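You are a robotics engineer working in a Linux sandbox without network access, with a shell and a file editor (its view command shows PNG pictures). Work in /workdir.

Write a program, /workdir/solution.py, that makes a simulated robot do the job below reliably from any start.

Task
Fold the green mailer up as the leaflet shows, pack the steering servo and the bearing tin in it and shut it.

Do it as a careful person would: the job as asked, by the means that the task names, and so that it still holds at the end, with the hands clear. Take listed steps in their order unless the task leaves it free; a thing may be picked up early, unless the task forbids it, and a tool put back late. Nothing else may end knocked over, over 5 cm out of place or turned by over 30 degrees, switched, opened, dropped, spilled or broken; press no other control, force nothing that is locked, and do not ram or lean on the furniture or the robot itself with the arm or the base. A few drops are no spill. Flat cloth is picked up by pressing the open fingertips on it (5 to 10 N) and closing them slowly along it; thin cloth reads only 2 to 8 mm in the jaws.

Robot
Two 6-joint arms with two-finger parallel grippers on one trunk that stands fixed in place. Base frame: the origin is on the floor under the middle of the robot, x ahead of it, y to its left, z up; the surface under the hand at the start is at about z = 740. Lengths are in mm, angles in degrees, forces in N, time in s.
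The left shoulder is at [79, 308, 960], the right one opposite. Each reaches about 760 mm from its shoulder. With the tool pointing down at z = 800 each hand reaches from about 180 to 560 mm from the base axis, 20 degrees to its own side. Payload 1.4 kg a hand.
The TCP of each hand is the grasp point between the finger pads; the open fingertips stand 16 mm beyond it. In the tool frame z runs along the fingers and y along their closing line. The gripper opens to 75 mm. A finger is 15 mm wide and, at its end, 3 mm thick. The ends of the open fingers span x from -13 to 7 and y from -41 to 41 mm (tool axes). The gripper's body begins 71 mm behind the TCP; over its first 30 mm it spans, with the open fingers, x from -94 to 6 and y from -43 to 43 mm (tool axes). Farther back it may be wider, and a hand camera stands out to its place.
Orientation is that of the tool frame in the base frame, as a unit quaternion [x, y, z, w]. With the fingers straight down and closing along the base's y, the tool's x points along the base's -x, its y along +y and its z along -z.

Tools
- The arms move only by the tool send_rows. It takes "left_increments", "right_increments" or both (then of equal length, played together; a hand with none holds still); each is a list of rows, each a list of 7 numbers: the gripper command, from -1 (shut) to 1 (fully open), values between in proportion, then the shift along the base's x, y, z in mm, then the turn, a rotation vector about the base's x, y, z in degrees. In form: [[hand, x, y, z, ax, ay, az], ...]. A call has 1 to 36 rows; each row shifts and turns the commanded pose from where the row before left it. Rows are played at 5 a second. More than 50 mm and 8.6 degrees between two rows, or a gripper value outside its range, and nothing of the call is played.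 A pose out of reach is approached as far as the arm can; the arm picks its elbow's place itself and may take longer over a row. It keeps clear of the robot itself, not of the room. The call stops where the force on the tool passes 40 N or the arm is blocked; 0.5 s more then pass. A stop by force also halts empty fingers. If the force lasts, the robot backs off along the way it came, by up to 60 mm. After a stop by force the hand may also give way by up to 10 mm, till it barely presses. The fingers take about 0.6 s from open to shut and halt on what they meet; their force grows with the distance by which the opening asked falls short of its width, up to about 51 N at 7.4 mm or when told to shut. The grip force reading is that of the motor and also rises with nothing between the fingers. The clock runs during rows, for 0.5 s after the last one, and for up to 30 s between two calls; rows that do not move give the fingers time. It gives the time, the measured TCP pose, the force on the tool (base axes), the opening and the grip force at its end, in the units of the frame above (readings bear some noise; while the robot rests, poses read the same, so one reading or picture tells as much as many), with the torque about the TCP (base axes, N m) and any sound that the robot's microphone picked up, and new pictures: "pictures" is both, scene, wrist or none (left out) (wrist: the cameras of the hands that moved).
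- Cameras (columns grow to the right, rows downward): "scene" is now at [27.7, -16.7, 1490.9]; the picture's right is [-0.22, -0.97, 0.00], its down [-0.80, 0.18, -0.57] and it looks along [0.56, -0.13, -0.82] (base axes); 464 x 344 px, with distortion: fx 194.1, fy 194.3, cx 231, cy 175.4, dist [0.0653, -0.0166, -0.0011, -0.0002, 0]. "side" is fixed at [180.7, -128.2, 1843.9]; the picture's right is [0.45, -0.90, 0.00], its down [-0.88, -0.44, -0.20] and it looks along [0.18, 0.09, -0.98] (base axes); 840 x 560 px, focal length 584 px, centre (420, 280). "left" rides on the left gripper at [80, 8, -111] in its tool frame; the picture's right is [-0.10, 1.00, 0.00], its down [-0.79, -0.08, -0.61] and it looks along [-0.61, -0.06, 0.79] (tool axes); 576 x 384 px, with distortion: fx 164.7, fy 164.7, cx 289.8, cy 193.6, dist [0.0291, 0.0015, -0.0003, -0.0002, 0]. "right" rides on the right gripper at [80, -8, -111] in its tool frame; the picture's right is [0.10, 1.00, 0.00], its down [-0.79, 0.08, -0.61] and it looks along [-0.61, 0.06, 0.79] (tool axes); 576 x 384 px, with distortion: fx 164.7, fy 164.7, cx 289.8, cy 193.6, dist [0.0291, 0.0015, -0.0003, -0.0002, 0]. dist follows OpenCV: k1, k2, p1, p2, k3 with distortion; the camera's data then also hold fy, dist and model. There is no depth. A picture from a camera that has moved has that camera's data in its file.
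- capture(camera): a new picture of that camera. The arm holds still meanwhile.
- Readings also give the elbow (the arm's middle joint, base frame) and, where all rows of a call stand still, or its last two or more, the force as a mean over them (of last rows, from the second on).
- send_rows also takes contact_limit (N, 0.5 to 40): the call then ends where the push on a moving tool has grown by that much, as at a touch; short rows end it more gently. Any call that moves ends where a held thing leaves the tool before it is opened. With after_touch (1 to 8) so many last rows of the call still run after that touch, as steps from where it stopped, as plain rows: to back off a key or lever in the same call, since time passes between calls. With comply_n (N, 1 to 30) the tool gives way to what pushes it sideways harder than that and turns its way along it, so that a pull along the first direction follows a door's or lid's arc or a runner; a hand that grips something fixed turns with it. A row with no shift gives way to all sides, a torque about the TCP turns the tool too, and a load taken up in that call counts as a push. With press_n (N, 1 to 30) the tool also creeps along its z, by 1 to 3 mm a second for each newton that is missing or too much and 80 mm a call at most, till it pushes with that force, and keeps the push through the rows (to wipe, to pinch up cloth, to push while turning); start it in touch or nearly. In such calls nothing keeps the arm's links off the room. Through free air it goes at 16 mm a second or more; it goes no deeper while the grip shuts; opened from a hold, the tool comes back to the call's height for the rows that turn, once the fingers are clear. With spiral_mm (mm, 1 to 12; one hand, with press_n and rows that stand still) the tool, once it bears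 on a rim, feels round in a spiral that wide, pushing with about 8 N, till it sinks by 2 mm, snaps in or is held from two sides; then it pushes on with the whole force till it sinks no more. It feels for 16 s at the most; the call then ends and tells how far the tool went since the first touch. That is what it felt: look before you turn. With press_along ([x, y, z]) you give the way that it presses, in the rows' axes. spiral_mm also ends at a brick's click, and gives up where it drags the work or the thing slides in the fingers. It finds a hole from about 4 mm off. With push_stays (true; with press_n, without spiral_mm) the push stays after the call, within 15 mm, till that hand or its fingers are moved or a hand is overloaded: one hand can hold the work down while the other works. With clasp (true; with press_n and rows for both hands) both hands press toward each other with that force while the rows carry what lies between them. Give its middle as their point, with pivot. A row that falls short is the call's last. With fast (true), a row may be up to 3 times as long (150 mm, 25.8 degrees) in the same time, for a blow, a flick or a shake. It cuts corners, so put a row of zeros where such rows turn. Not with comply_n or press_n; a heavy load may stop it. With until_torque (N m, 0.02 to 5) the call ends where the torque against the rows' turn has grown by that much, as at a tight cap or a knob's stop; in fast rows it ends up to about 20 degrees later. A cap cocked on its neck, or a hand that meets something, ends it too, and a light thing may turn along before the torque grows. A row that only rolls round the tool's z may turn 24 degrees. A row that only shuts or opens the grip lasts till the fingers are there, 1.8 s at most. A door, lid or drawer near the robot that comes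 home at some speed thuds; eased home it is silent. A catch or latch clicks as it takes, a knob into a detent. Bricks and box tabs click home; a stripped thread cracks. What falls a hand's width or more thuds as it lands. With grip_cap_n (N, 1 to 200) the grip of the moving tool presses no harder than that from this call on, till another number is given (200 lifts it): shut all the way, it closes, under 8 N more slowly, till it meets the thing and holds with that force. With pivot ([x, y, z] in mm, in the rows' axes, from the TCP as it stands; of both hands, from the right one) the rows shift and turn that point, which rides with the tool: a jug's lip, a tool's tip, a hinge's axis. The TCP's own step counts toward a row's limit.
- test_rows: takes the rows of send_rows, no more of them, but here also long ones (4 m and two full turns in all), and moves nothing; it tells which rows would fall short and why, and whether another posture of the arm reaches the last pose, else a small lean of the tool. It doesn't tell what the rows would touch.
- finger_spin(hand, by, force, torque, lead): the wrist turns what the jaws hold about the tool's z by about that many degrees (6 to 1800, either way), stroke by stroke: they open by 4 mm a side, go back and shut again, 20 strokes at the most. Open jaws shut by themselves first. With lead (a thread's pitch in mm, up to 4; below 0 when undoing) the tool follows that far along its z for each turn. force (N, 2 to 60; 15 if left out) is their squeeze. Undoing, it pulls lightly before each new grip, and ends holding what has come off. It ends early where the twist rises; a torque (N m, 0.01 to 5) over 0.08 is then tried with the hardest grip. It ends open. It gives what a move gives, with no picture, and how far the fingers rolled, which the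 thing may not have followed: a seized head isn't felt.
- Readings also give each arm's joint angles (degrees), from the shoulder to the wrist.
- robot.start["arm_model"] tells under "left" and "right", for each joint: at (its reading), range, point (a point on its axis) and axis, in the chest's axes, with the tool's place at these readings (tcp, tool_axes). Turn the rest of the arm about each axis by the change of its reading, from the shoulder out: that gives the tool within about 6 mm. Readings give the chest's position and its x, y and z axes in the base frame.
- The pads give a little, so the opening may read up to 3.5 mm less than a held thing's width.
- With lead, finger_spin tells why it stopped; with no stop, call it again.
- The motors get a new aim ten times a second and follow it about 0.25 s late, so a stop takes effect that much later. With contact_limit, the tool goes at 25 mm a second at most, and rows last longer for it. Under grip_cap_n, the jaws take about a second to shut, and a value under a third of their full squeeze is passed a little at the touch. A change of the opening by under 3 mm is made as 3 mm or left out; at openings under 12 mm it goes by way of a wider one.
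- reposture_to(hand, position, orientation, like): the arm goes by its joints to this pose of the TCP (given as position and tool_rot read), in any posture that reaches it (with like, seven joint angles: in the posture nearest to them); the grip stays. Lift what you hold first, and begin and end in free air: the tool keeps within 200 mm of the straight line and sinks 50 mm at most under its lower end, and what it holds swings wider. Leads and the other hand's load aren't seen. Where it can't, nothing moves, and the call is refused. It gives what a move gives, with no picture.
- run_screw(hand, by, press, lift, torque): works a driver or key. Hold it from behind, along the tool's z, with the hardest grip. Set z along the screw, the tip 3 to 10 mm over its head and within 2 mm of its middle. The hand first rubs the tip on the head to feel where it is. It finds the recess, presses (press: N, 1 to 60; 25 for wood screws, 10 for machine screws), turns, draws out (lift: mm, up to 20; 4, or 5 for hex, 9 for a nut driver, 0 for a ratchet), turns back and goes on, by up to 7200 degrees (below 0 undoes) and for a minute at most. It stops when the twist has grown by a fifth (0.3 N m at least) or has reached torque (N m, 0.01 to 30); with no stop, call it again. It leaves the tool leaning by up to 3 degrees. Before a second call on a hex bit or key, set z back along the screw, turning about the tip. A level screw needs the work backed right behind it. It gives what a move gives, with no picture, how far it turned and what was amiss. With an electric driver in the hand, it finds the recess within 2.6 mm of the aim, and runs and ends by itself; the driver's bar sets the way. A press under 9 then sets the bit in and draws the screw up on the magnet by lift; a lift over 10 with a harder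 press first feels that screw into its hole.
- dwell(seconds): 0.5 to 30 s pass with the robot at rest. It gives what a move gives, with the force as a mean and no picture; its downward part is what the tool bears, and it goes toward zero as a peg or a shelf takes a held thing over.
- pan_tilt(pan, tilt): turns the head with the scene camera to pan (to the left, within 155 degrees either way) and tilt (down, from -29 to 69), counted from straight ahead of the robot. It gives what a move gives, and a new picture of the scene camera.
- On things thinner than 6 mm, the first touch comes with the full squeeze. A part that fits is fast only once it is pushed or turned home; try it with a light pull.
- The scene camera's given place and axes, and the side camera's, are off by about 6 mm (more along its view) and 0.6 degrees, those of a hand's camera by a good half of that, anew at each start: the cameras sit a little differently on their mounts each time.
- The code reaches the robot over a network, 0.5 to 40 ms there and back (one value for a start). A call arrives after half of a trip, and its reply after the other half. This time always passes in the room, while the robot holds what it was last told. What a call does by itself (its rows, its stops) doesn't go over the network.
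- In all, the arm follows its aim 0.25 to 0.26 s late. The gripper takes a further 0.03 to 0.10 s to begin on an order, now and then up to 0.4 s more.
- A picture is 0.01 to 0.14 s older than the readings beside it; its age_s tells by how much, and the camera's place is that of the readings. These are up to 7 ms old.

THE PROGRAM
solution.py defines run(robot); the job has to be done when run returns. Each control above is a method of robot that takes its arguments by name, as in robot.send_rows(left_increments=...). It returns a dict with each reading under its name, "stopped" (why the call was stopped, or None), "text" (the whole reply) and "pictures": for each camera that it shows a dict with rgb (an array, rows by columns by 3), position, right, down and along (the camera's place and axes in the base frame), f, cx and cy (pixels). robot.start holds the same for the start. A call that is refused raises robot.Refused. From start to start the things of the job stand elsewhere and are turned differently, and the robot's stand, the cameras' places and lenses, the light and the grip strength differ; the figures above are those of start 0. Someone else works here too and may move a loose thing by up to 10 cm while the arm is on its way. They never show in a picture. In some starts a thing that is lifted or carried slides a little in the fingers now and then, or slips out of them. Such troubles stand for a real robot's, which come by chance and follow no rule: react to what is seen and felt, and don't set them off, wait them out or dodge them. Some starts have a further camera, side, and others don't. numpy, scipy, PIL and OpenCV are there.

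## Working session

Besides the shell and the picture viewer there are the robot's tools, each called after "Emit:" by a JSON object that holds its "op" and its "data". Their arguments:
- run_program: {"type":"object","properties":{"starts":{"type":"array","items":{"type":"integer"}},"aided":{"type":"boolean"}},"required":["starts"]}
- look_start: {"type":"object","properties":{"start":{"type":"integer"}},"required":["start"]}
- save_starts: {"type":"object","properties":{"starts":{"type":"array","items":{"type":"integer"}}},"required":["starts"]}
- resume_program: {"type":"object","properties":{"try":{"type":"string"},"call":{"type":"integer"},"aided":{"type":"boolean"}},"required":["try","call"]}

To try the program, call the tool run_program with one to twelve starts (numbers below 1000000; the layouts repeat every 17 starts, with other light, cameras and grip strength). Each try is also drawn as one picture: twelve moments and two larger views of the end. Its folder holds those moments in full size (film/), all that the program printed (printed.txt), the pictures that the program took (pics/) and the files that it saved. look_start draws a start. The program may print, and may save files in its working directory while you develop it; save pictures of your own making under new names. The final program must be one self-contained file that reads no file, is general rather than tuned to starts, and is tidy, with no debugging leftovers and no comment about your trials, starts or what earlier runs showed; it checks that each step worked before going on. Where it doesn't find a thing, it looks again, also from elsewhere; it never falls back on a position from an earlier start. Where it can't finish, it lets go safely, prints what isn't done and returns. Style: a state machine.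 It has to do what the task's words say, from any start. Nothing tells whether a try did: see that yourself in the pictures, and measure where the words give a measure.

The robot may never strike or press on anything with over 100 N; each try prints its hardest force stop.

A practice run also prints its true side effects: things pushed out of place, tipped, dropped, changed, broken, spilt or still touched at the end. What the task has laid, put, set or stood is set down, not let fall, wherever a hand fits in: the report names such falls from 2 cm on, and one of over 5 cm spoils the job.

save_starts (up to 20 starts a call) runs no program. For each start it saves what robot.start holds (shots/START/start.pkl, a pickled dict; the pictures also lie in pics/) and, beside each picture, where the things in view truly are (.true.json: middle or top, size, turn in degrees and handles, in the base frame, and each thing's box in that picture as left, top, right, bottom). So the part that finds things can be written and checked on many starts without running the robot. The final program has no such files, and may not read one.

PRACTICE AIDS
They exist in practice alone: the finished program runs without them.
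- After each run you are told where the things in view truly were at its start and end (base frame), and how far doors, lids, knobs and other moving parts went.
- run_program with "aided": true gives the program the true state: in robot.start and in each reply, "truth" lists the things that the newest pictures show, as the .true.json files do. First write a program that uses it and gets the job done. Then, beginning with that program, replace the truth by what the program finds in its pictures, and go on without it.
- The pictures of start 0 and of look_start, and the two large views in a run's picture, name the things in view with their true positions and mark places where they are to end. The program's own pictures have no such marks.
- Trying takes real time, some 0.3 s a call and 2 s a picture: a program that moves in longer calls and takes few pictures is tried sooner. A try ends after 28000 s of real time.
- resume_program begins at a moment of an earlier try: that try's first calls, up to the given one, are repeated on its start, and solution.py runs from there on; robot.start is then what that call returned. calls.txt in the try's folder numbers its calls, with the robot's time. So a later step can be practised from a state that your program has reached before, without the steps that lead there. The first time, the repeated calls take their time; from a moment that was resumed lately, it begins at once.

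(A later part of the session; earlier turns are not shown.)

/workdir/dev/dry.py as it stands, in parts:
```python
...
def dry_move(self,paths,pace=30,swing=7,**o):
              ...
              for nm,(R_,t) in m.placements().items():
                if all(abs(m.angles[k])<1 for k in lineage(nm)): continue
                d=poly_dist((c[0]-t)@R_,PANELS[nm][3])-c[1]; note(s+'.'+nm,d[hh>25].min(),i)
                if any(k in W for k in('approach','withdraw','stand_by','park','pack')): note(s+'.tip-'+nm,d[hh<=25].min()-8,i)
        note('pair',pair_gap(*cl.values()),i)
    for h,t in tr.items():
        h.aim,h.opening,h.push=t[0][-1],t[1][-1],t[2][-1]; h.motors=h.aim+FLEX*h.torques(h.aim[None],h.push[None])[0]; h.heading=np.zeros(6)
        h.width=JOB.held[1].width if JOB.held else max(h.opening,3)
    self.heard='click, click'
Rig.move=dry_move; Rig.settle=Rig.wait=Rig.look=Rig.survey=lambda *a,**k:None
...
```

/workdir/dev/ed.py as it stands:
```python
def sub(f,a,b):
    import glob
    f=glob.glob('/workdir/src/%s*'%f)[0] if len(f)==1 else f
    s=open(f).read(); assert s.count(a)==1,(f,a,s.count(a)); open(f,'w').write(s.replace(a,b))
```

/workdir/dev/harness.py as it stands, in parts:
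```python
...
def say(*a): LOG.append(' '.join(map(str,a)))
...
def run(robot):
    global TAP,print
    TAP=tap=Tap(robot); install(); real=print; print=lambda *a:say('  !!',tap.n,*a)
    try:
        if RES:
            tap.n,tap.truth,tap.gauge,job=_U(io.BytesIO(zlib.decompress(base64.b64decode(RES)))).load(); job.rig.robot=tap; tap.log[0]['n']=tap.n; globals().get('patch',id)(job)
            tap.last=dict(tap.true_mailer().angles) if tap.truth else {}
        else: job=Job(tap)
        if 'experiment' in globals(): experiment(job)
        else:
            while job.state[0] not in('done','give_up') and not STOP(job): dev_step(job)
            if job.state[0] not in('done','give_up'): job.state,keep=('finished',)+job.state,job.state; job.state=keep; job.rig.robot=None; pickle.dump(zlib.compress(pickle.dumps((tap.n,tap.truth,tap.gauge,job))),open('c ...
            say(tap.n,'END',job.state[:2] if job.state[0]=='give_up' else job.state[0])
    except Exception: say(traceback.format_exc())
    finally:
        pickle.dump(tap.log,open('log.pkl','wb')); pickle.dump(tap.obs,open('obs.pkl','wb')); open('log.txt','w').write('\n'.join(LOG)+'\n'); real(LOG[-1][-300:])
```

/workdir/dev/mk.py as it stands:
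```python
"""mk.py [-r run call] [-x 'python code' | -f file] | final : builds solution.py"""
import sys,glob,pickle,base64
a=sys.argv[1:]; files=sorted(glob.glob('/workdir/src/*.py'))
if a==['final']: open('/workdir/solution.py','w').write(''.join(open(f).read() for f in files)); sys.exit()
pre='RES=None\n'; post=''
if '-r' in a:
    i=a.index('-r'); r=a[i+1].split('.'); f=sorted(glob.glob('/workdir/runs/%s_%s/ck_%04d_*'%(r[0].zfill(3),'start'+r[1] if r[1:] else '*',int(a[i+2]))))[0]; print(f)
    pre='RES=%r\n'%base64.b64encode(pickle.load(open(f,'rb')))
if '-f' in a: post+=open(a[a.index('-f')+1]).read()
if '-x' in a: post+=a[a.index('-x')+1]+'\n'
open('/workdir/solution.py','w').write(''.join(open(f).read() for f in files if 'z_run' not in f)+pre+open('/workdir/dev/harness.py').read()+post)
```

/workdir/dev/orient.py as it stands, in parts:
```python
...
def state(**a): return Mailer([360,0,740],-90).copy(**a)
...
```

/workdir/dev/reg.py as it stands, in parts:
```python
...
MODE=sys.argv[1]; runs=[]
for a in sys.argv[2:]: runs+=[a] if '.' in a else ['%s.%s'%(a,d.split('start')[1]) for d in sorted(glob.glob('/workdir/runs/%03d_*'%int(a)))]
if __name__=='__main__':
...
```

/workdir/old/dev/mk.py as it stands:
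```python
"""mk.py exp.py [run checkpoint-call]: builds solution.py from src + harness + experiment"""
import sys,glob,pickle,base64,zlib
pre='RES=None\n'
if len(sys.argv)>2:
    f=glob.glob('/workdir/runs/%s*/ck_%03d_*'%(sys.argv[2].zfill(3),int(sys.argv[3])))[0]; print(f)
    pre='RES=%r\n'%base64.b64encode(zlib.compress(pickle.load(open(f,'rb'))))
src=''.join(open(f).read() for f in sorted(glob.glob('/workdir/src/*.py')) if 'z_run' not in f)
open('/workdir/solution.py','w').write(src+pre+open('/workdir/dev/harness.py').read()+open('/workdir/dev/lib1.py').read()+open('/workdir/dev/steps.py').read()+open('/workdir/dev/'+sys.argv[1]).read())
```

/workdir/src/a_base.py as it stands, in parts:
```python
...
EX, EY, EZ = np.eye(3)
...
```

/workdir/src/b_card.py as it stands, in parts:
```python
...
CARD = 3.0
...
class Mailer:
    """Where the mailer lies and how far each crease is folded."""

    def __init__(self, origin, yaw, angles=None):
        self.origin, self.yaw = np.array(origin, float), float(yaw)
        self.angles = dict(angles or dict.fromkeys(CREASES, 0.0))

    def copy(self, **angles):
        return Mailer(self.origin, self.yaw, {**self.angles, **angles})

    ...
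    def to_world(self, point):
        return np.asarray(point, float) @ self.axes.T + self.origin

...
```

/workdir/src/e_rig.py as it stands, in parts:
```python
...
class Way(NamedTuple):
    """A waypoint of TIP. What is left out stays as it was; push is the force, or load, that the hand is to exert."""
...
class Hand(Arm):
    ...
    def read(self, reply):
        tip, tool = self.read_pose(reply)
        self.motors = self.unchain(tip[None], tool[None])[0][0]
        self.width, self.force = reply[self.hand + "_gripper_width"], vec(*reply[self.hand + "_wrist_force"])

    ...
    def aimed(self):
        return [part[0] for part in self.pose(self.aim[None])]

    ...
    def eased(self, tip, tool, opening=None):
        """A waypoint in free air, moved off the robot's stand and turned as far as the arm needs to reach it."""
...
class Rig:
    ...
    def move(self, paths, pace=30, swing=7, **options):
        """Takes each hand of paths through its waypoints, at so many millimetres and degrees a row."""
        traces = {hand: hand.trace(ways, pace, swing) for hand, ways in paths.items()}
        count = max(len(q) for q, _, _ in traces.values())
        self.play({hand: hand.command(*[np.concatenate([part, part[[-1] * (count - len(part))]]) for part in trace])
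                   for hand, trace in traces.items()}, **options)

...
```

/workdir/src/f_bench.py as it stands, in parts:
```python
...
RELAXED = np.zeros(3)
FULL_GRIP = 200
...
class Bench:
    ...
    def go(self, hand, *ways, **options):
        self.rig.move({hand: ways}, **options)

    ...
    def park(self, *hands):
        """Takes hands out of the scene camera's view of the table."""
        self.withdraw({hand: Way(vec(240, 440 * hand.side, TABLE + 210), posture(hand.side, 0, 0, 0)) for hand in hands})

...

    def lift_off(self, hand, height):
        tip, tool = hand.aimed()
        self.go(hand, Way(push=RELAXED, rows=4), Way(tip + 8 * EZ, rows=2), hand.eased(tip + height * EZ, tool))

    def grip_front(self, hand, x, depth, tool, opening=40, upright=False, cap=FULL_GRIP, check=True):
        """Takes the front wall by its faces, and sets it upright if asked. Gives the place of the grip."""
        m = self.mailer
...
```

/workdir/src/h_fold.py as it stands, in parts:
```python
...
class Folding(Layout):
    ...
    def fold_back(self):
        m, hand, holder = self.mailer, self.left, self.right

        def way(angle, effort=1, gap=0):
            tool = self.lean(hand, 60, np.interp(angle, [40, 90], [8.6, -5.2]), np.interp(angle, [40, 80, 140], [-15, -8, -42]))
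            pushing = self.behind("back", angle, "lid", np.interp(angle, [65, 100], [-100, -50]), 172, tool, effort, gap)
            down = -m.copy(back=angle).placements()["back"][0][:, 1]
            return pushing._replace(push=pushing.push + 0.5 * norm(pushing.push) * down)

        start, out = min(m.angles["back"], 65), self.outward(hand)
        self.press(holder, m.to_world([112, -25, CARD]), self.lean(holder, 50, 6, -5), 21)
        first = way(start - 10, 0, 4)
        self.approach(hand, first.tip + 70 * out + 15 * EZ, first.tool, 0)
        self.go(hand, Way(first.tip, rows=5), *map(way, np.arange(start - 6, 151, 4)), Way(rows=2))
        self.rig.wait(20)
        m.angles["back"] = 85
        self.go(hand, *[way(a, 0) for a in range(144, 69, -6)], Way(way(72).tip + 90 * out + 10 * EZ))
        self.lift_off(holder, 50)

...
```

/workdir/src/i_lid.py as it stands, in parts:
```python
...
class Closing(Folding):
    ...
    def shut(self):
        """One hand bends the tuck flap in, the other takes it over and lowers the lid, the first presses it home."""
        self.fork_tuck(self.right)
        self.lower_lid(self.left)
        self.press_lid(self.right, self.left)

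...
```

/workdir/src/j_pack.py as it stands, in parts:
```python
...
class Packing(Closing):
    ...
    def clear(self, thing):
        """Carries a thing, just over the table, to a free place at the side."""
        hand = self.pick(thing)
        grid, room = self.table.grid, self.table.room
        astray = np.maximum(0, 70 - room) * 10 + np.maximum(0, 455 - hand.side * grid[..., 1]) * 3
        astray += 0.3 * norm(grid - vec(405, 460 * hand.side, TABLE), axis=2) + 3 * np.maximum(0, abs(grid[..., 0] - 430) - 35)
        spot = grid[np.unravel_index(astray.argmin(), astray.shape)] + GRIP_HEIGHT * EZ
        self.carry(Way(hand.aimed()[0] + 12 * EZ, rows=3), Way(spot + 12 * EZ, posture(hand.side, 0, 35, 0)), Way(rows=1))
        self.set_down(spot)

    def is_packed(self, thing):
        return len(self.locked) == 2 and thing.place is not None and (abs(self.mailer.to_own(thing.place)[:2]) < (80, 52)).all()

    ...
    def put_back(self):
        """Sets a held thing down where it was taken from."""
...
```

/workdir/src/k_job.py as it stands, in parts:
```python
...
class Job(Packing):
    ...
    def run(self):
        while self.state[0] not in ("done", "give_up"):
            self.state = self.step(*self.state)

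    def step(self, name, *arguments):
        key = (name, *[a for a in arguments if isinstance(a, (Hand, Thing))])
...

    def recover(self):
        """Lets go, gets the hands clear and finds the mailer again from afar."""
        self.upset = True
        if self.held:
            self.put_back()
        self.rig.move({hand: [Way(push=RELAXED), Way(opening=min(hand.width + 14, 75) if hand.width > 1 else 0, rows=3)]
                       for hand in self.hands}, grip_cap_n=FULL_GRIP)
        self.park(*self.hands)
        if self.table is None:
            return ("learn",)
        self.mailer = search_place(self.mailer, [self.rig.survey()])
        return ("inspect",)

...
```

View /workdir/tmp/a.png

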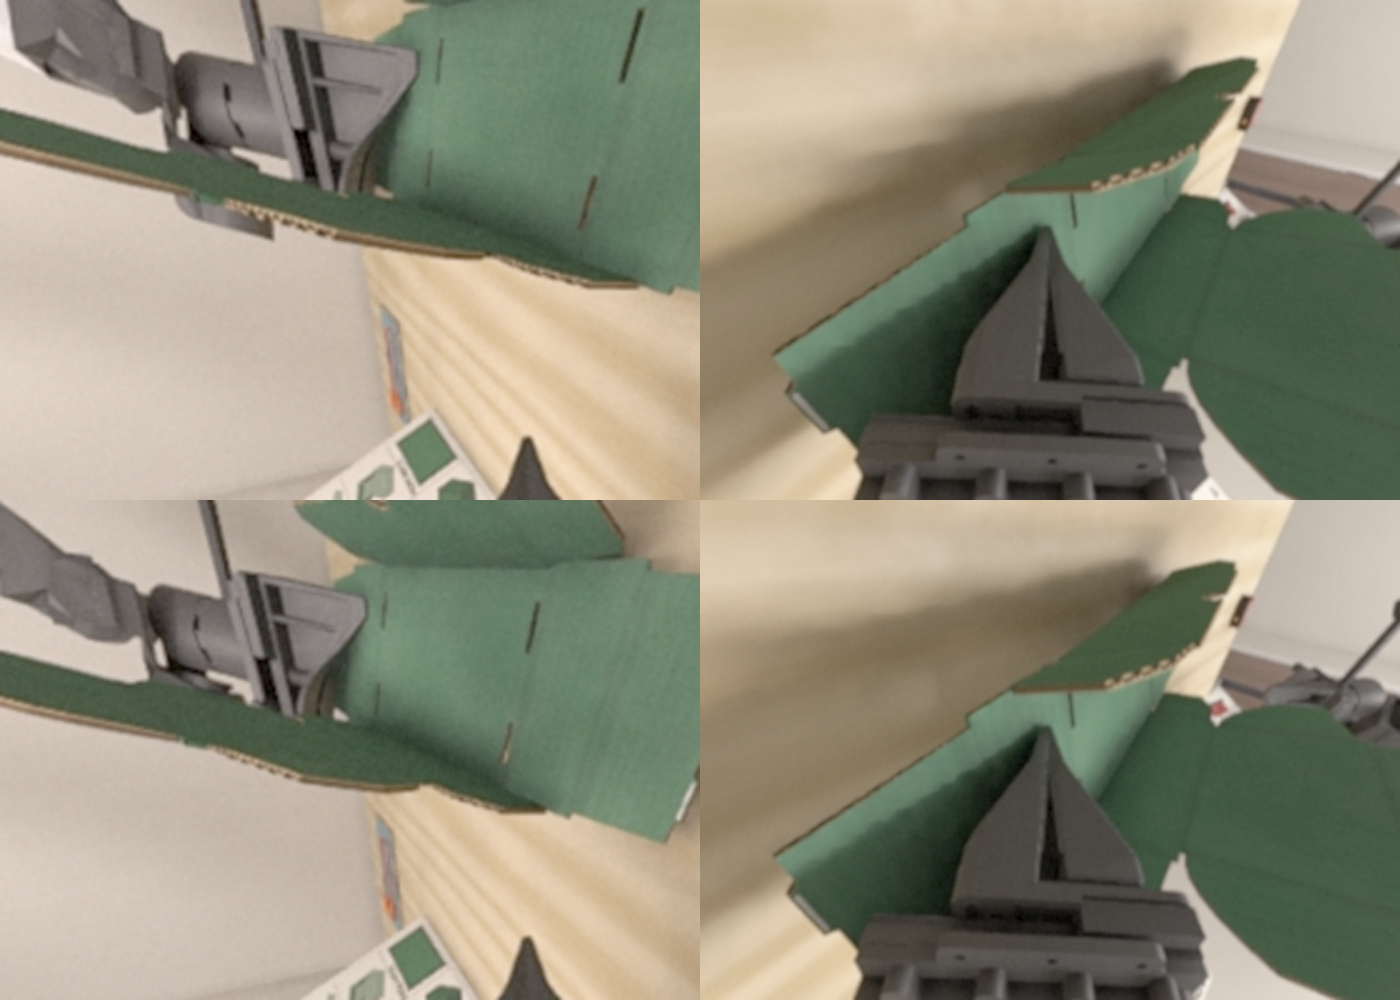

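```bash
cd /workdir && exec 2>&1; python3 - <<'E'
exec(open('/workdir/dev/ed.py').read())
sub('f','''    def lift_off(self, hand, height):
        tip, tool = hand.aimed()
        self.go(hand, Way(push=RELAXED, rows=4), Way(tip + 8 * EZ, rows=2), hand.eased(tip + height * EZ, tool))
''','''    def lift_off(self, hand, height):
        """Ends a press and draws the hand back along its fingers."""
        tip, tool = hand.aimed()
        back = [tip + 5 * EZ + tool[:, 2] * rise / tool[2, 2] for rise in (3, height - 5)]
        self.go(hand, Way(push=RELAXED, rows=4), Way(back[0], rows=2), hand.eased(back[1], tool))
''')
sub('h','m.to_world([112, -25, CARD])','m.to_world([113, -29, CARD])')
sub('j','''        astray = np.maximum(0, 70 - room) * 10 + np.maximum(0, 455 - hand.side * grid[..., 1]) * 3
''','''        astray = np.maximum(0, 70 - room) * 5 + np.maximum(0, 450 - hand.side * grid[..., 1]) * 8
''')
sub('k','''        while self.state[0] not in ("done", "give_up"):
            self.state = self.step(*self.state)
''','''        while self.state[0] not in ("done", "give_up"):
            self.state = self.step(*self.state)
        self.finish()
''')
sub('k','''    def recover(self):
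        """Lets go, gets the hands clear and finds the mailer again from afar."""
        self.upset = True
        if self.held:
            self.put_back()
        self.rig.move({hand: [Way(push=RELAXED), Way(opening=min(hand.width + 14, 75) if hand.width > 1 else 0, rows=3)]
                       for hand in self.hands}, grip_cap_n=FULL_GRIP)
        self.park(*self.hands)
        if self.table is None:
''','''    def let_go(self):
        """Sets down what is held, opens the jaws and gets the hands clear."""
        if self.held:
            self.put_back()
        self.rig.move({hand: [Way(push=RELAXED), Way(opening=min(hand.width + 14, 75) if hand.width > 1 else 0, rows=3)]
                       for hand in self.hands}, grip_cap_n=FULL_GRIP)
        self.park(*self.hands)

    def finish(self):
        for _ in range(4):
            try:
                self.let_go()
                break
            except (Trouble, self.rig.robot.Refused) as trouble:
                print(f"letting go: {trouble}")
        if self.state[0] == "done":
            print("The mailer is folded, packed and shut.")
            return
        undone = ["folding the box"] * (len(self.locked) < 2)
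        undone += [f"packing the {thing.name}" for thing in self.things if not self.is_packed(thing)]
        print(f"Gave up at the step {self.state[1]}. Not done: {', '.join(undone + ['shutting the lid'])}.")

    def recover(self):
        """Lets go and finds the mailer again from afar."""
        self.upset = True
        self.let_go()
        if self.table is None:
''')
sub('/workdir/dev/harness.py',"            say(tap.n,'END'","            else: job.finish()\n            say(tap.n,'END'")
E
cat > dev/sum.py <<'E'
"""sum.py run: short logs"""
import sys,glob,re
for d in sorted(glob.glob('/workdir/runs/%03d_*'%int(sys.argv[1])),key=lambda d:int(d.split('start')[1])):
    out=[]; 
    for l in open(d+'/log.txt').read().split('\n'):
        m=re.match(r'(\d+) (\w+) ?(\w*)',l)
        if m: out.append('%s:%s%s'%(m[1],m[2].replace('crack_','c').replace('fold_','f').replace('make_',''),m[3][:1].upper() if m[2]!='END' else l[l.index('END')+3:]))
        elif '!!' in l: 'is folded' in l or out.append('\n   !!'+l[5:].replace('the force on the tool passed its limit at','')[:85]+'\n  ')
        elif 'Traceback' in l or 'Error' in l: out.append('\n'+l)
        elif 'table' in l: out.append('T'+l[10:].replace('.0','').replace(' ','-'))
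        elif 'spot' in l:
            w=l.split()
            if float(w[4])<.55: out.append('[%s %s %s]'%(w[2][0],w[3],w[4]))
        elif 'heard' in l:
            if 'click, click' not in l: out.append('['+l.strip()+']')
        else:
            bad=[x for x in re.findall(r'(\w+=-?\d+\(([+-]\d+)\))',l) if abs(int(x[1]))>(14 if x[0][1]=='e' else 7)]; e=re.search(r' e\((-?\d+),(-?\d+)\)',l); t=re.search(r'TILT(\d+)',l)
            if bad or (e and max(abs(int(e[1])),abs(int(e[2])))>4) or (t and int(t[1])>4): out.append('['+' '.join([x[0] for x in bad]+[e[0].strip()]*bool(e)+([t[0]] if t else []))+']')
    print(d.split('_')[1],' '.join(out))
E
python3 dev/sum.py 62; python3 dev/mk.py -x "STOP=lambda job: job.tries['recover',]>=5"
```

```text
start0 0:learn T195-715 38:clearS 54:clearB 70:slide 84:spin 107:spin 126:cfront 
   !!137 crack_front: stopped in row 14 (right hand):  40 N (the readings are from after t
   137:recover 144:slide 157:ffront 176:cback 195:raise_back 218:shift 237:fback 253:shift 269:fearsR 296:fearsL 325:sideR 364:sideL 401:fwingR 418:fwingL 438:packS 462:packB 486:ctuck 506:shut 537:END done
start2 0:learn [s 600 0.49] T205-720 36:clearS 51:clearS 72:clearS 87:clearS 102:clearS 102:END ('give_up', 'clear')
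start3 0:learn T185-630 46:clearS 64:clearB 82:slide 94:spin 116:slide 127:cfront 143:ffront 162:cback 179:raise_back 202:shift 219:fback 235:shift 251:fearsR 280:fearsL 307:sideR 349:sideL 391:fwingR 411:fwingL 428:packS 452:packB 475:ctuck 493:shut 524:END done
start5 0:learn T180-575 46:clearS 62:clearB 79:slide 92:spin 110:spin 131:slide 142:cfront 157:ffront 175:cback 192:raise_back 212:shift 230:fback 247:shift 260:fearsR 285:fearsL [wL=1(-8) e(0,-1)] 310:sideR [wR=0(-8) wL=1(-9) e(2,1)] 352:sideL 392:fwingR [tuck=-1(+10) e(0,-1)] 409:fwingL 429:packS 454:packB 480:ctuck [tuck=37(-37) e(-0,-0)] 497:ctuck 
   !!506 crack_tuck: the tuck flap isn't in the jaws
   506:recover [tuck=38(-38) e(0,-1)] 513:ctuck 
   !!522 crack_tuck: the tuck flap isn't in the jaws
   522:recover [tuck=38(-38) e(1,-1)] 529:ctuck 
   !!541 crack_tuck: the tuck flap isn't in the jaws
   541:recover 
   !!543 recover: stopped in row 15 (right hand): the arm was blocked; the commanded pose 
   543:recover 546:END inspect
```

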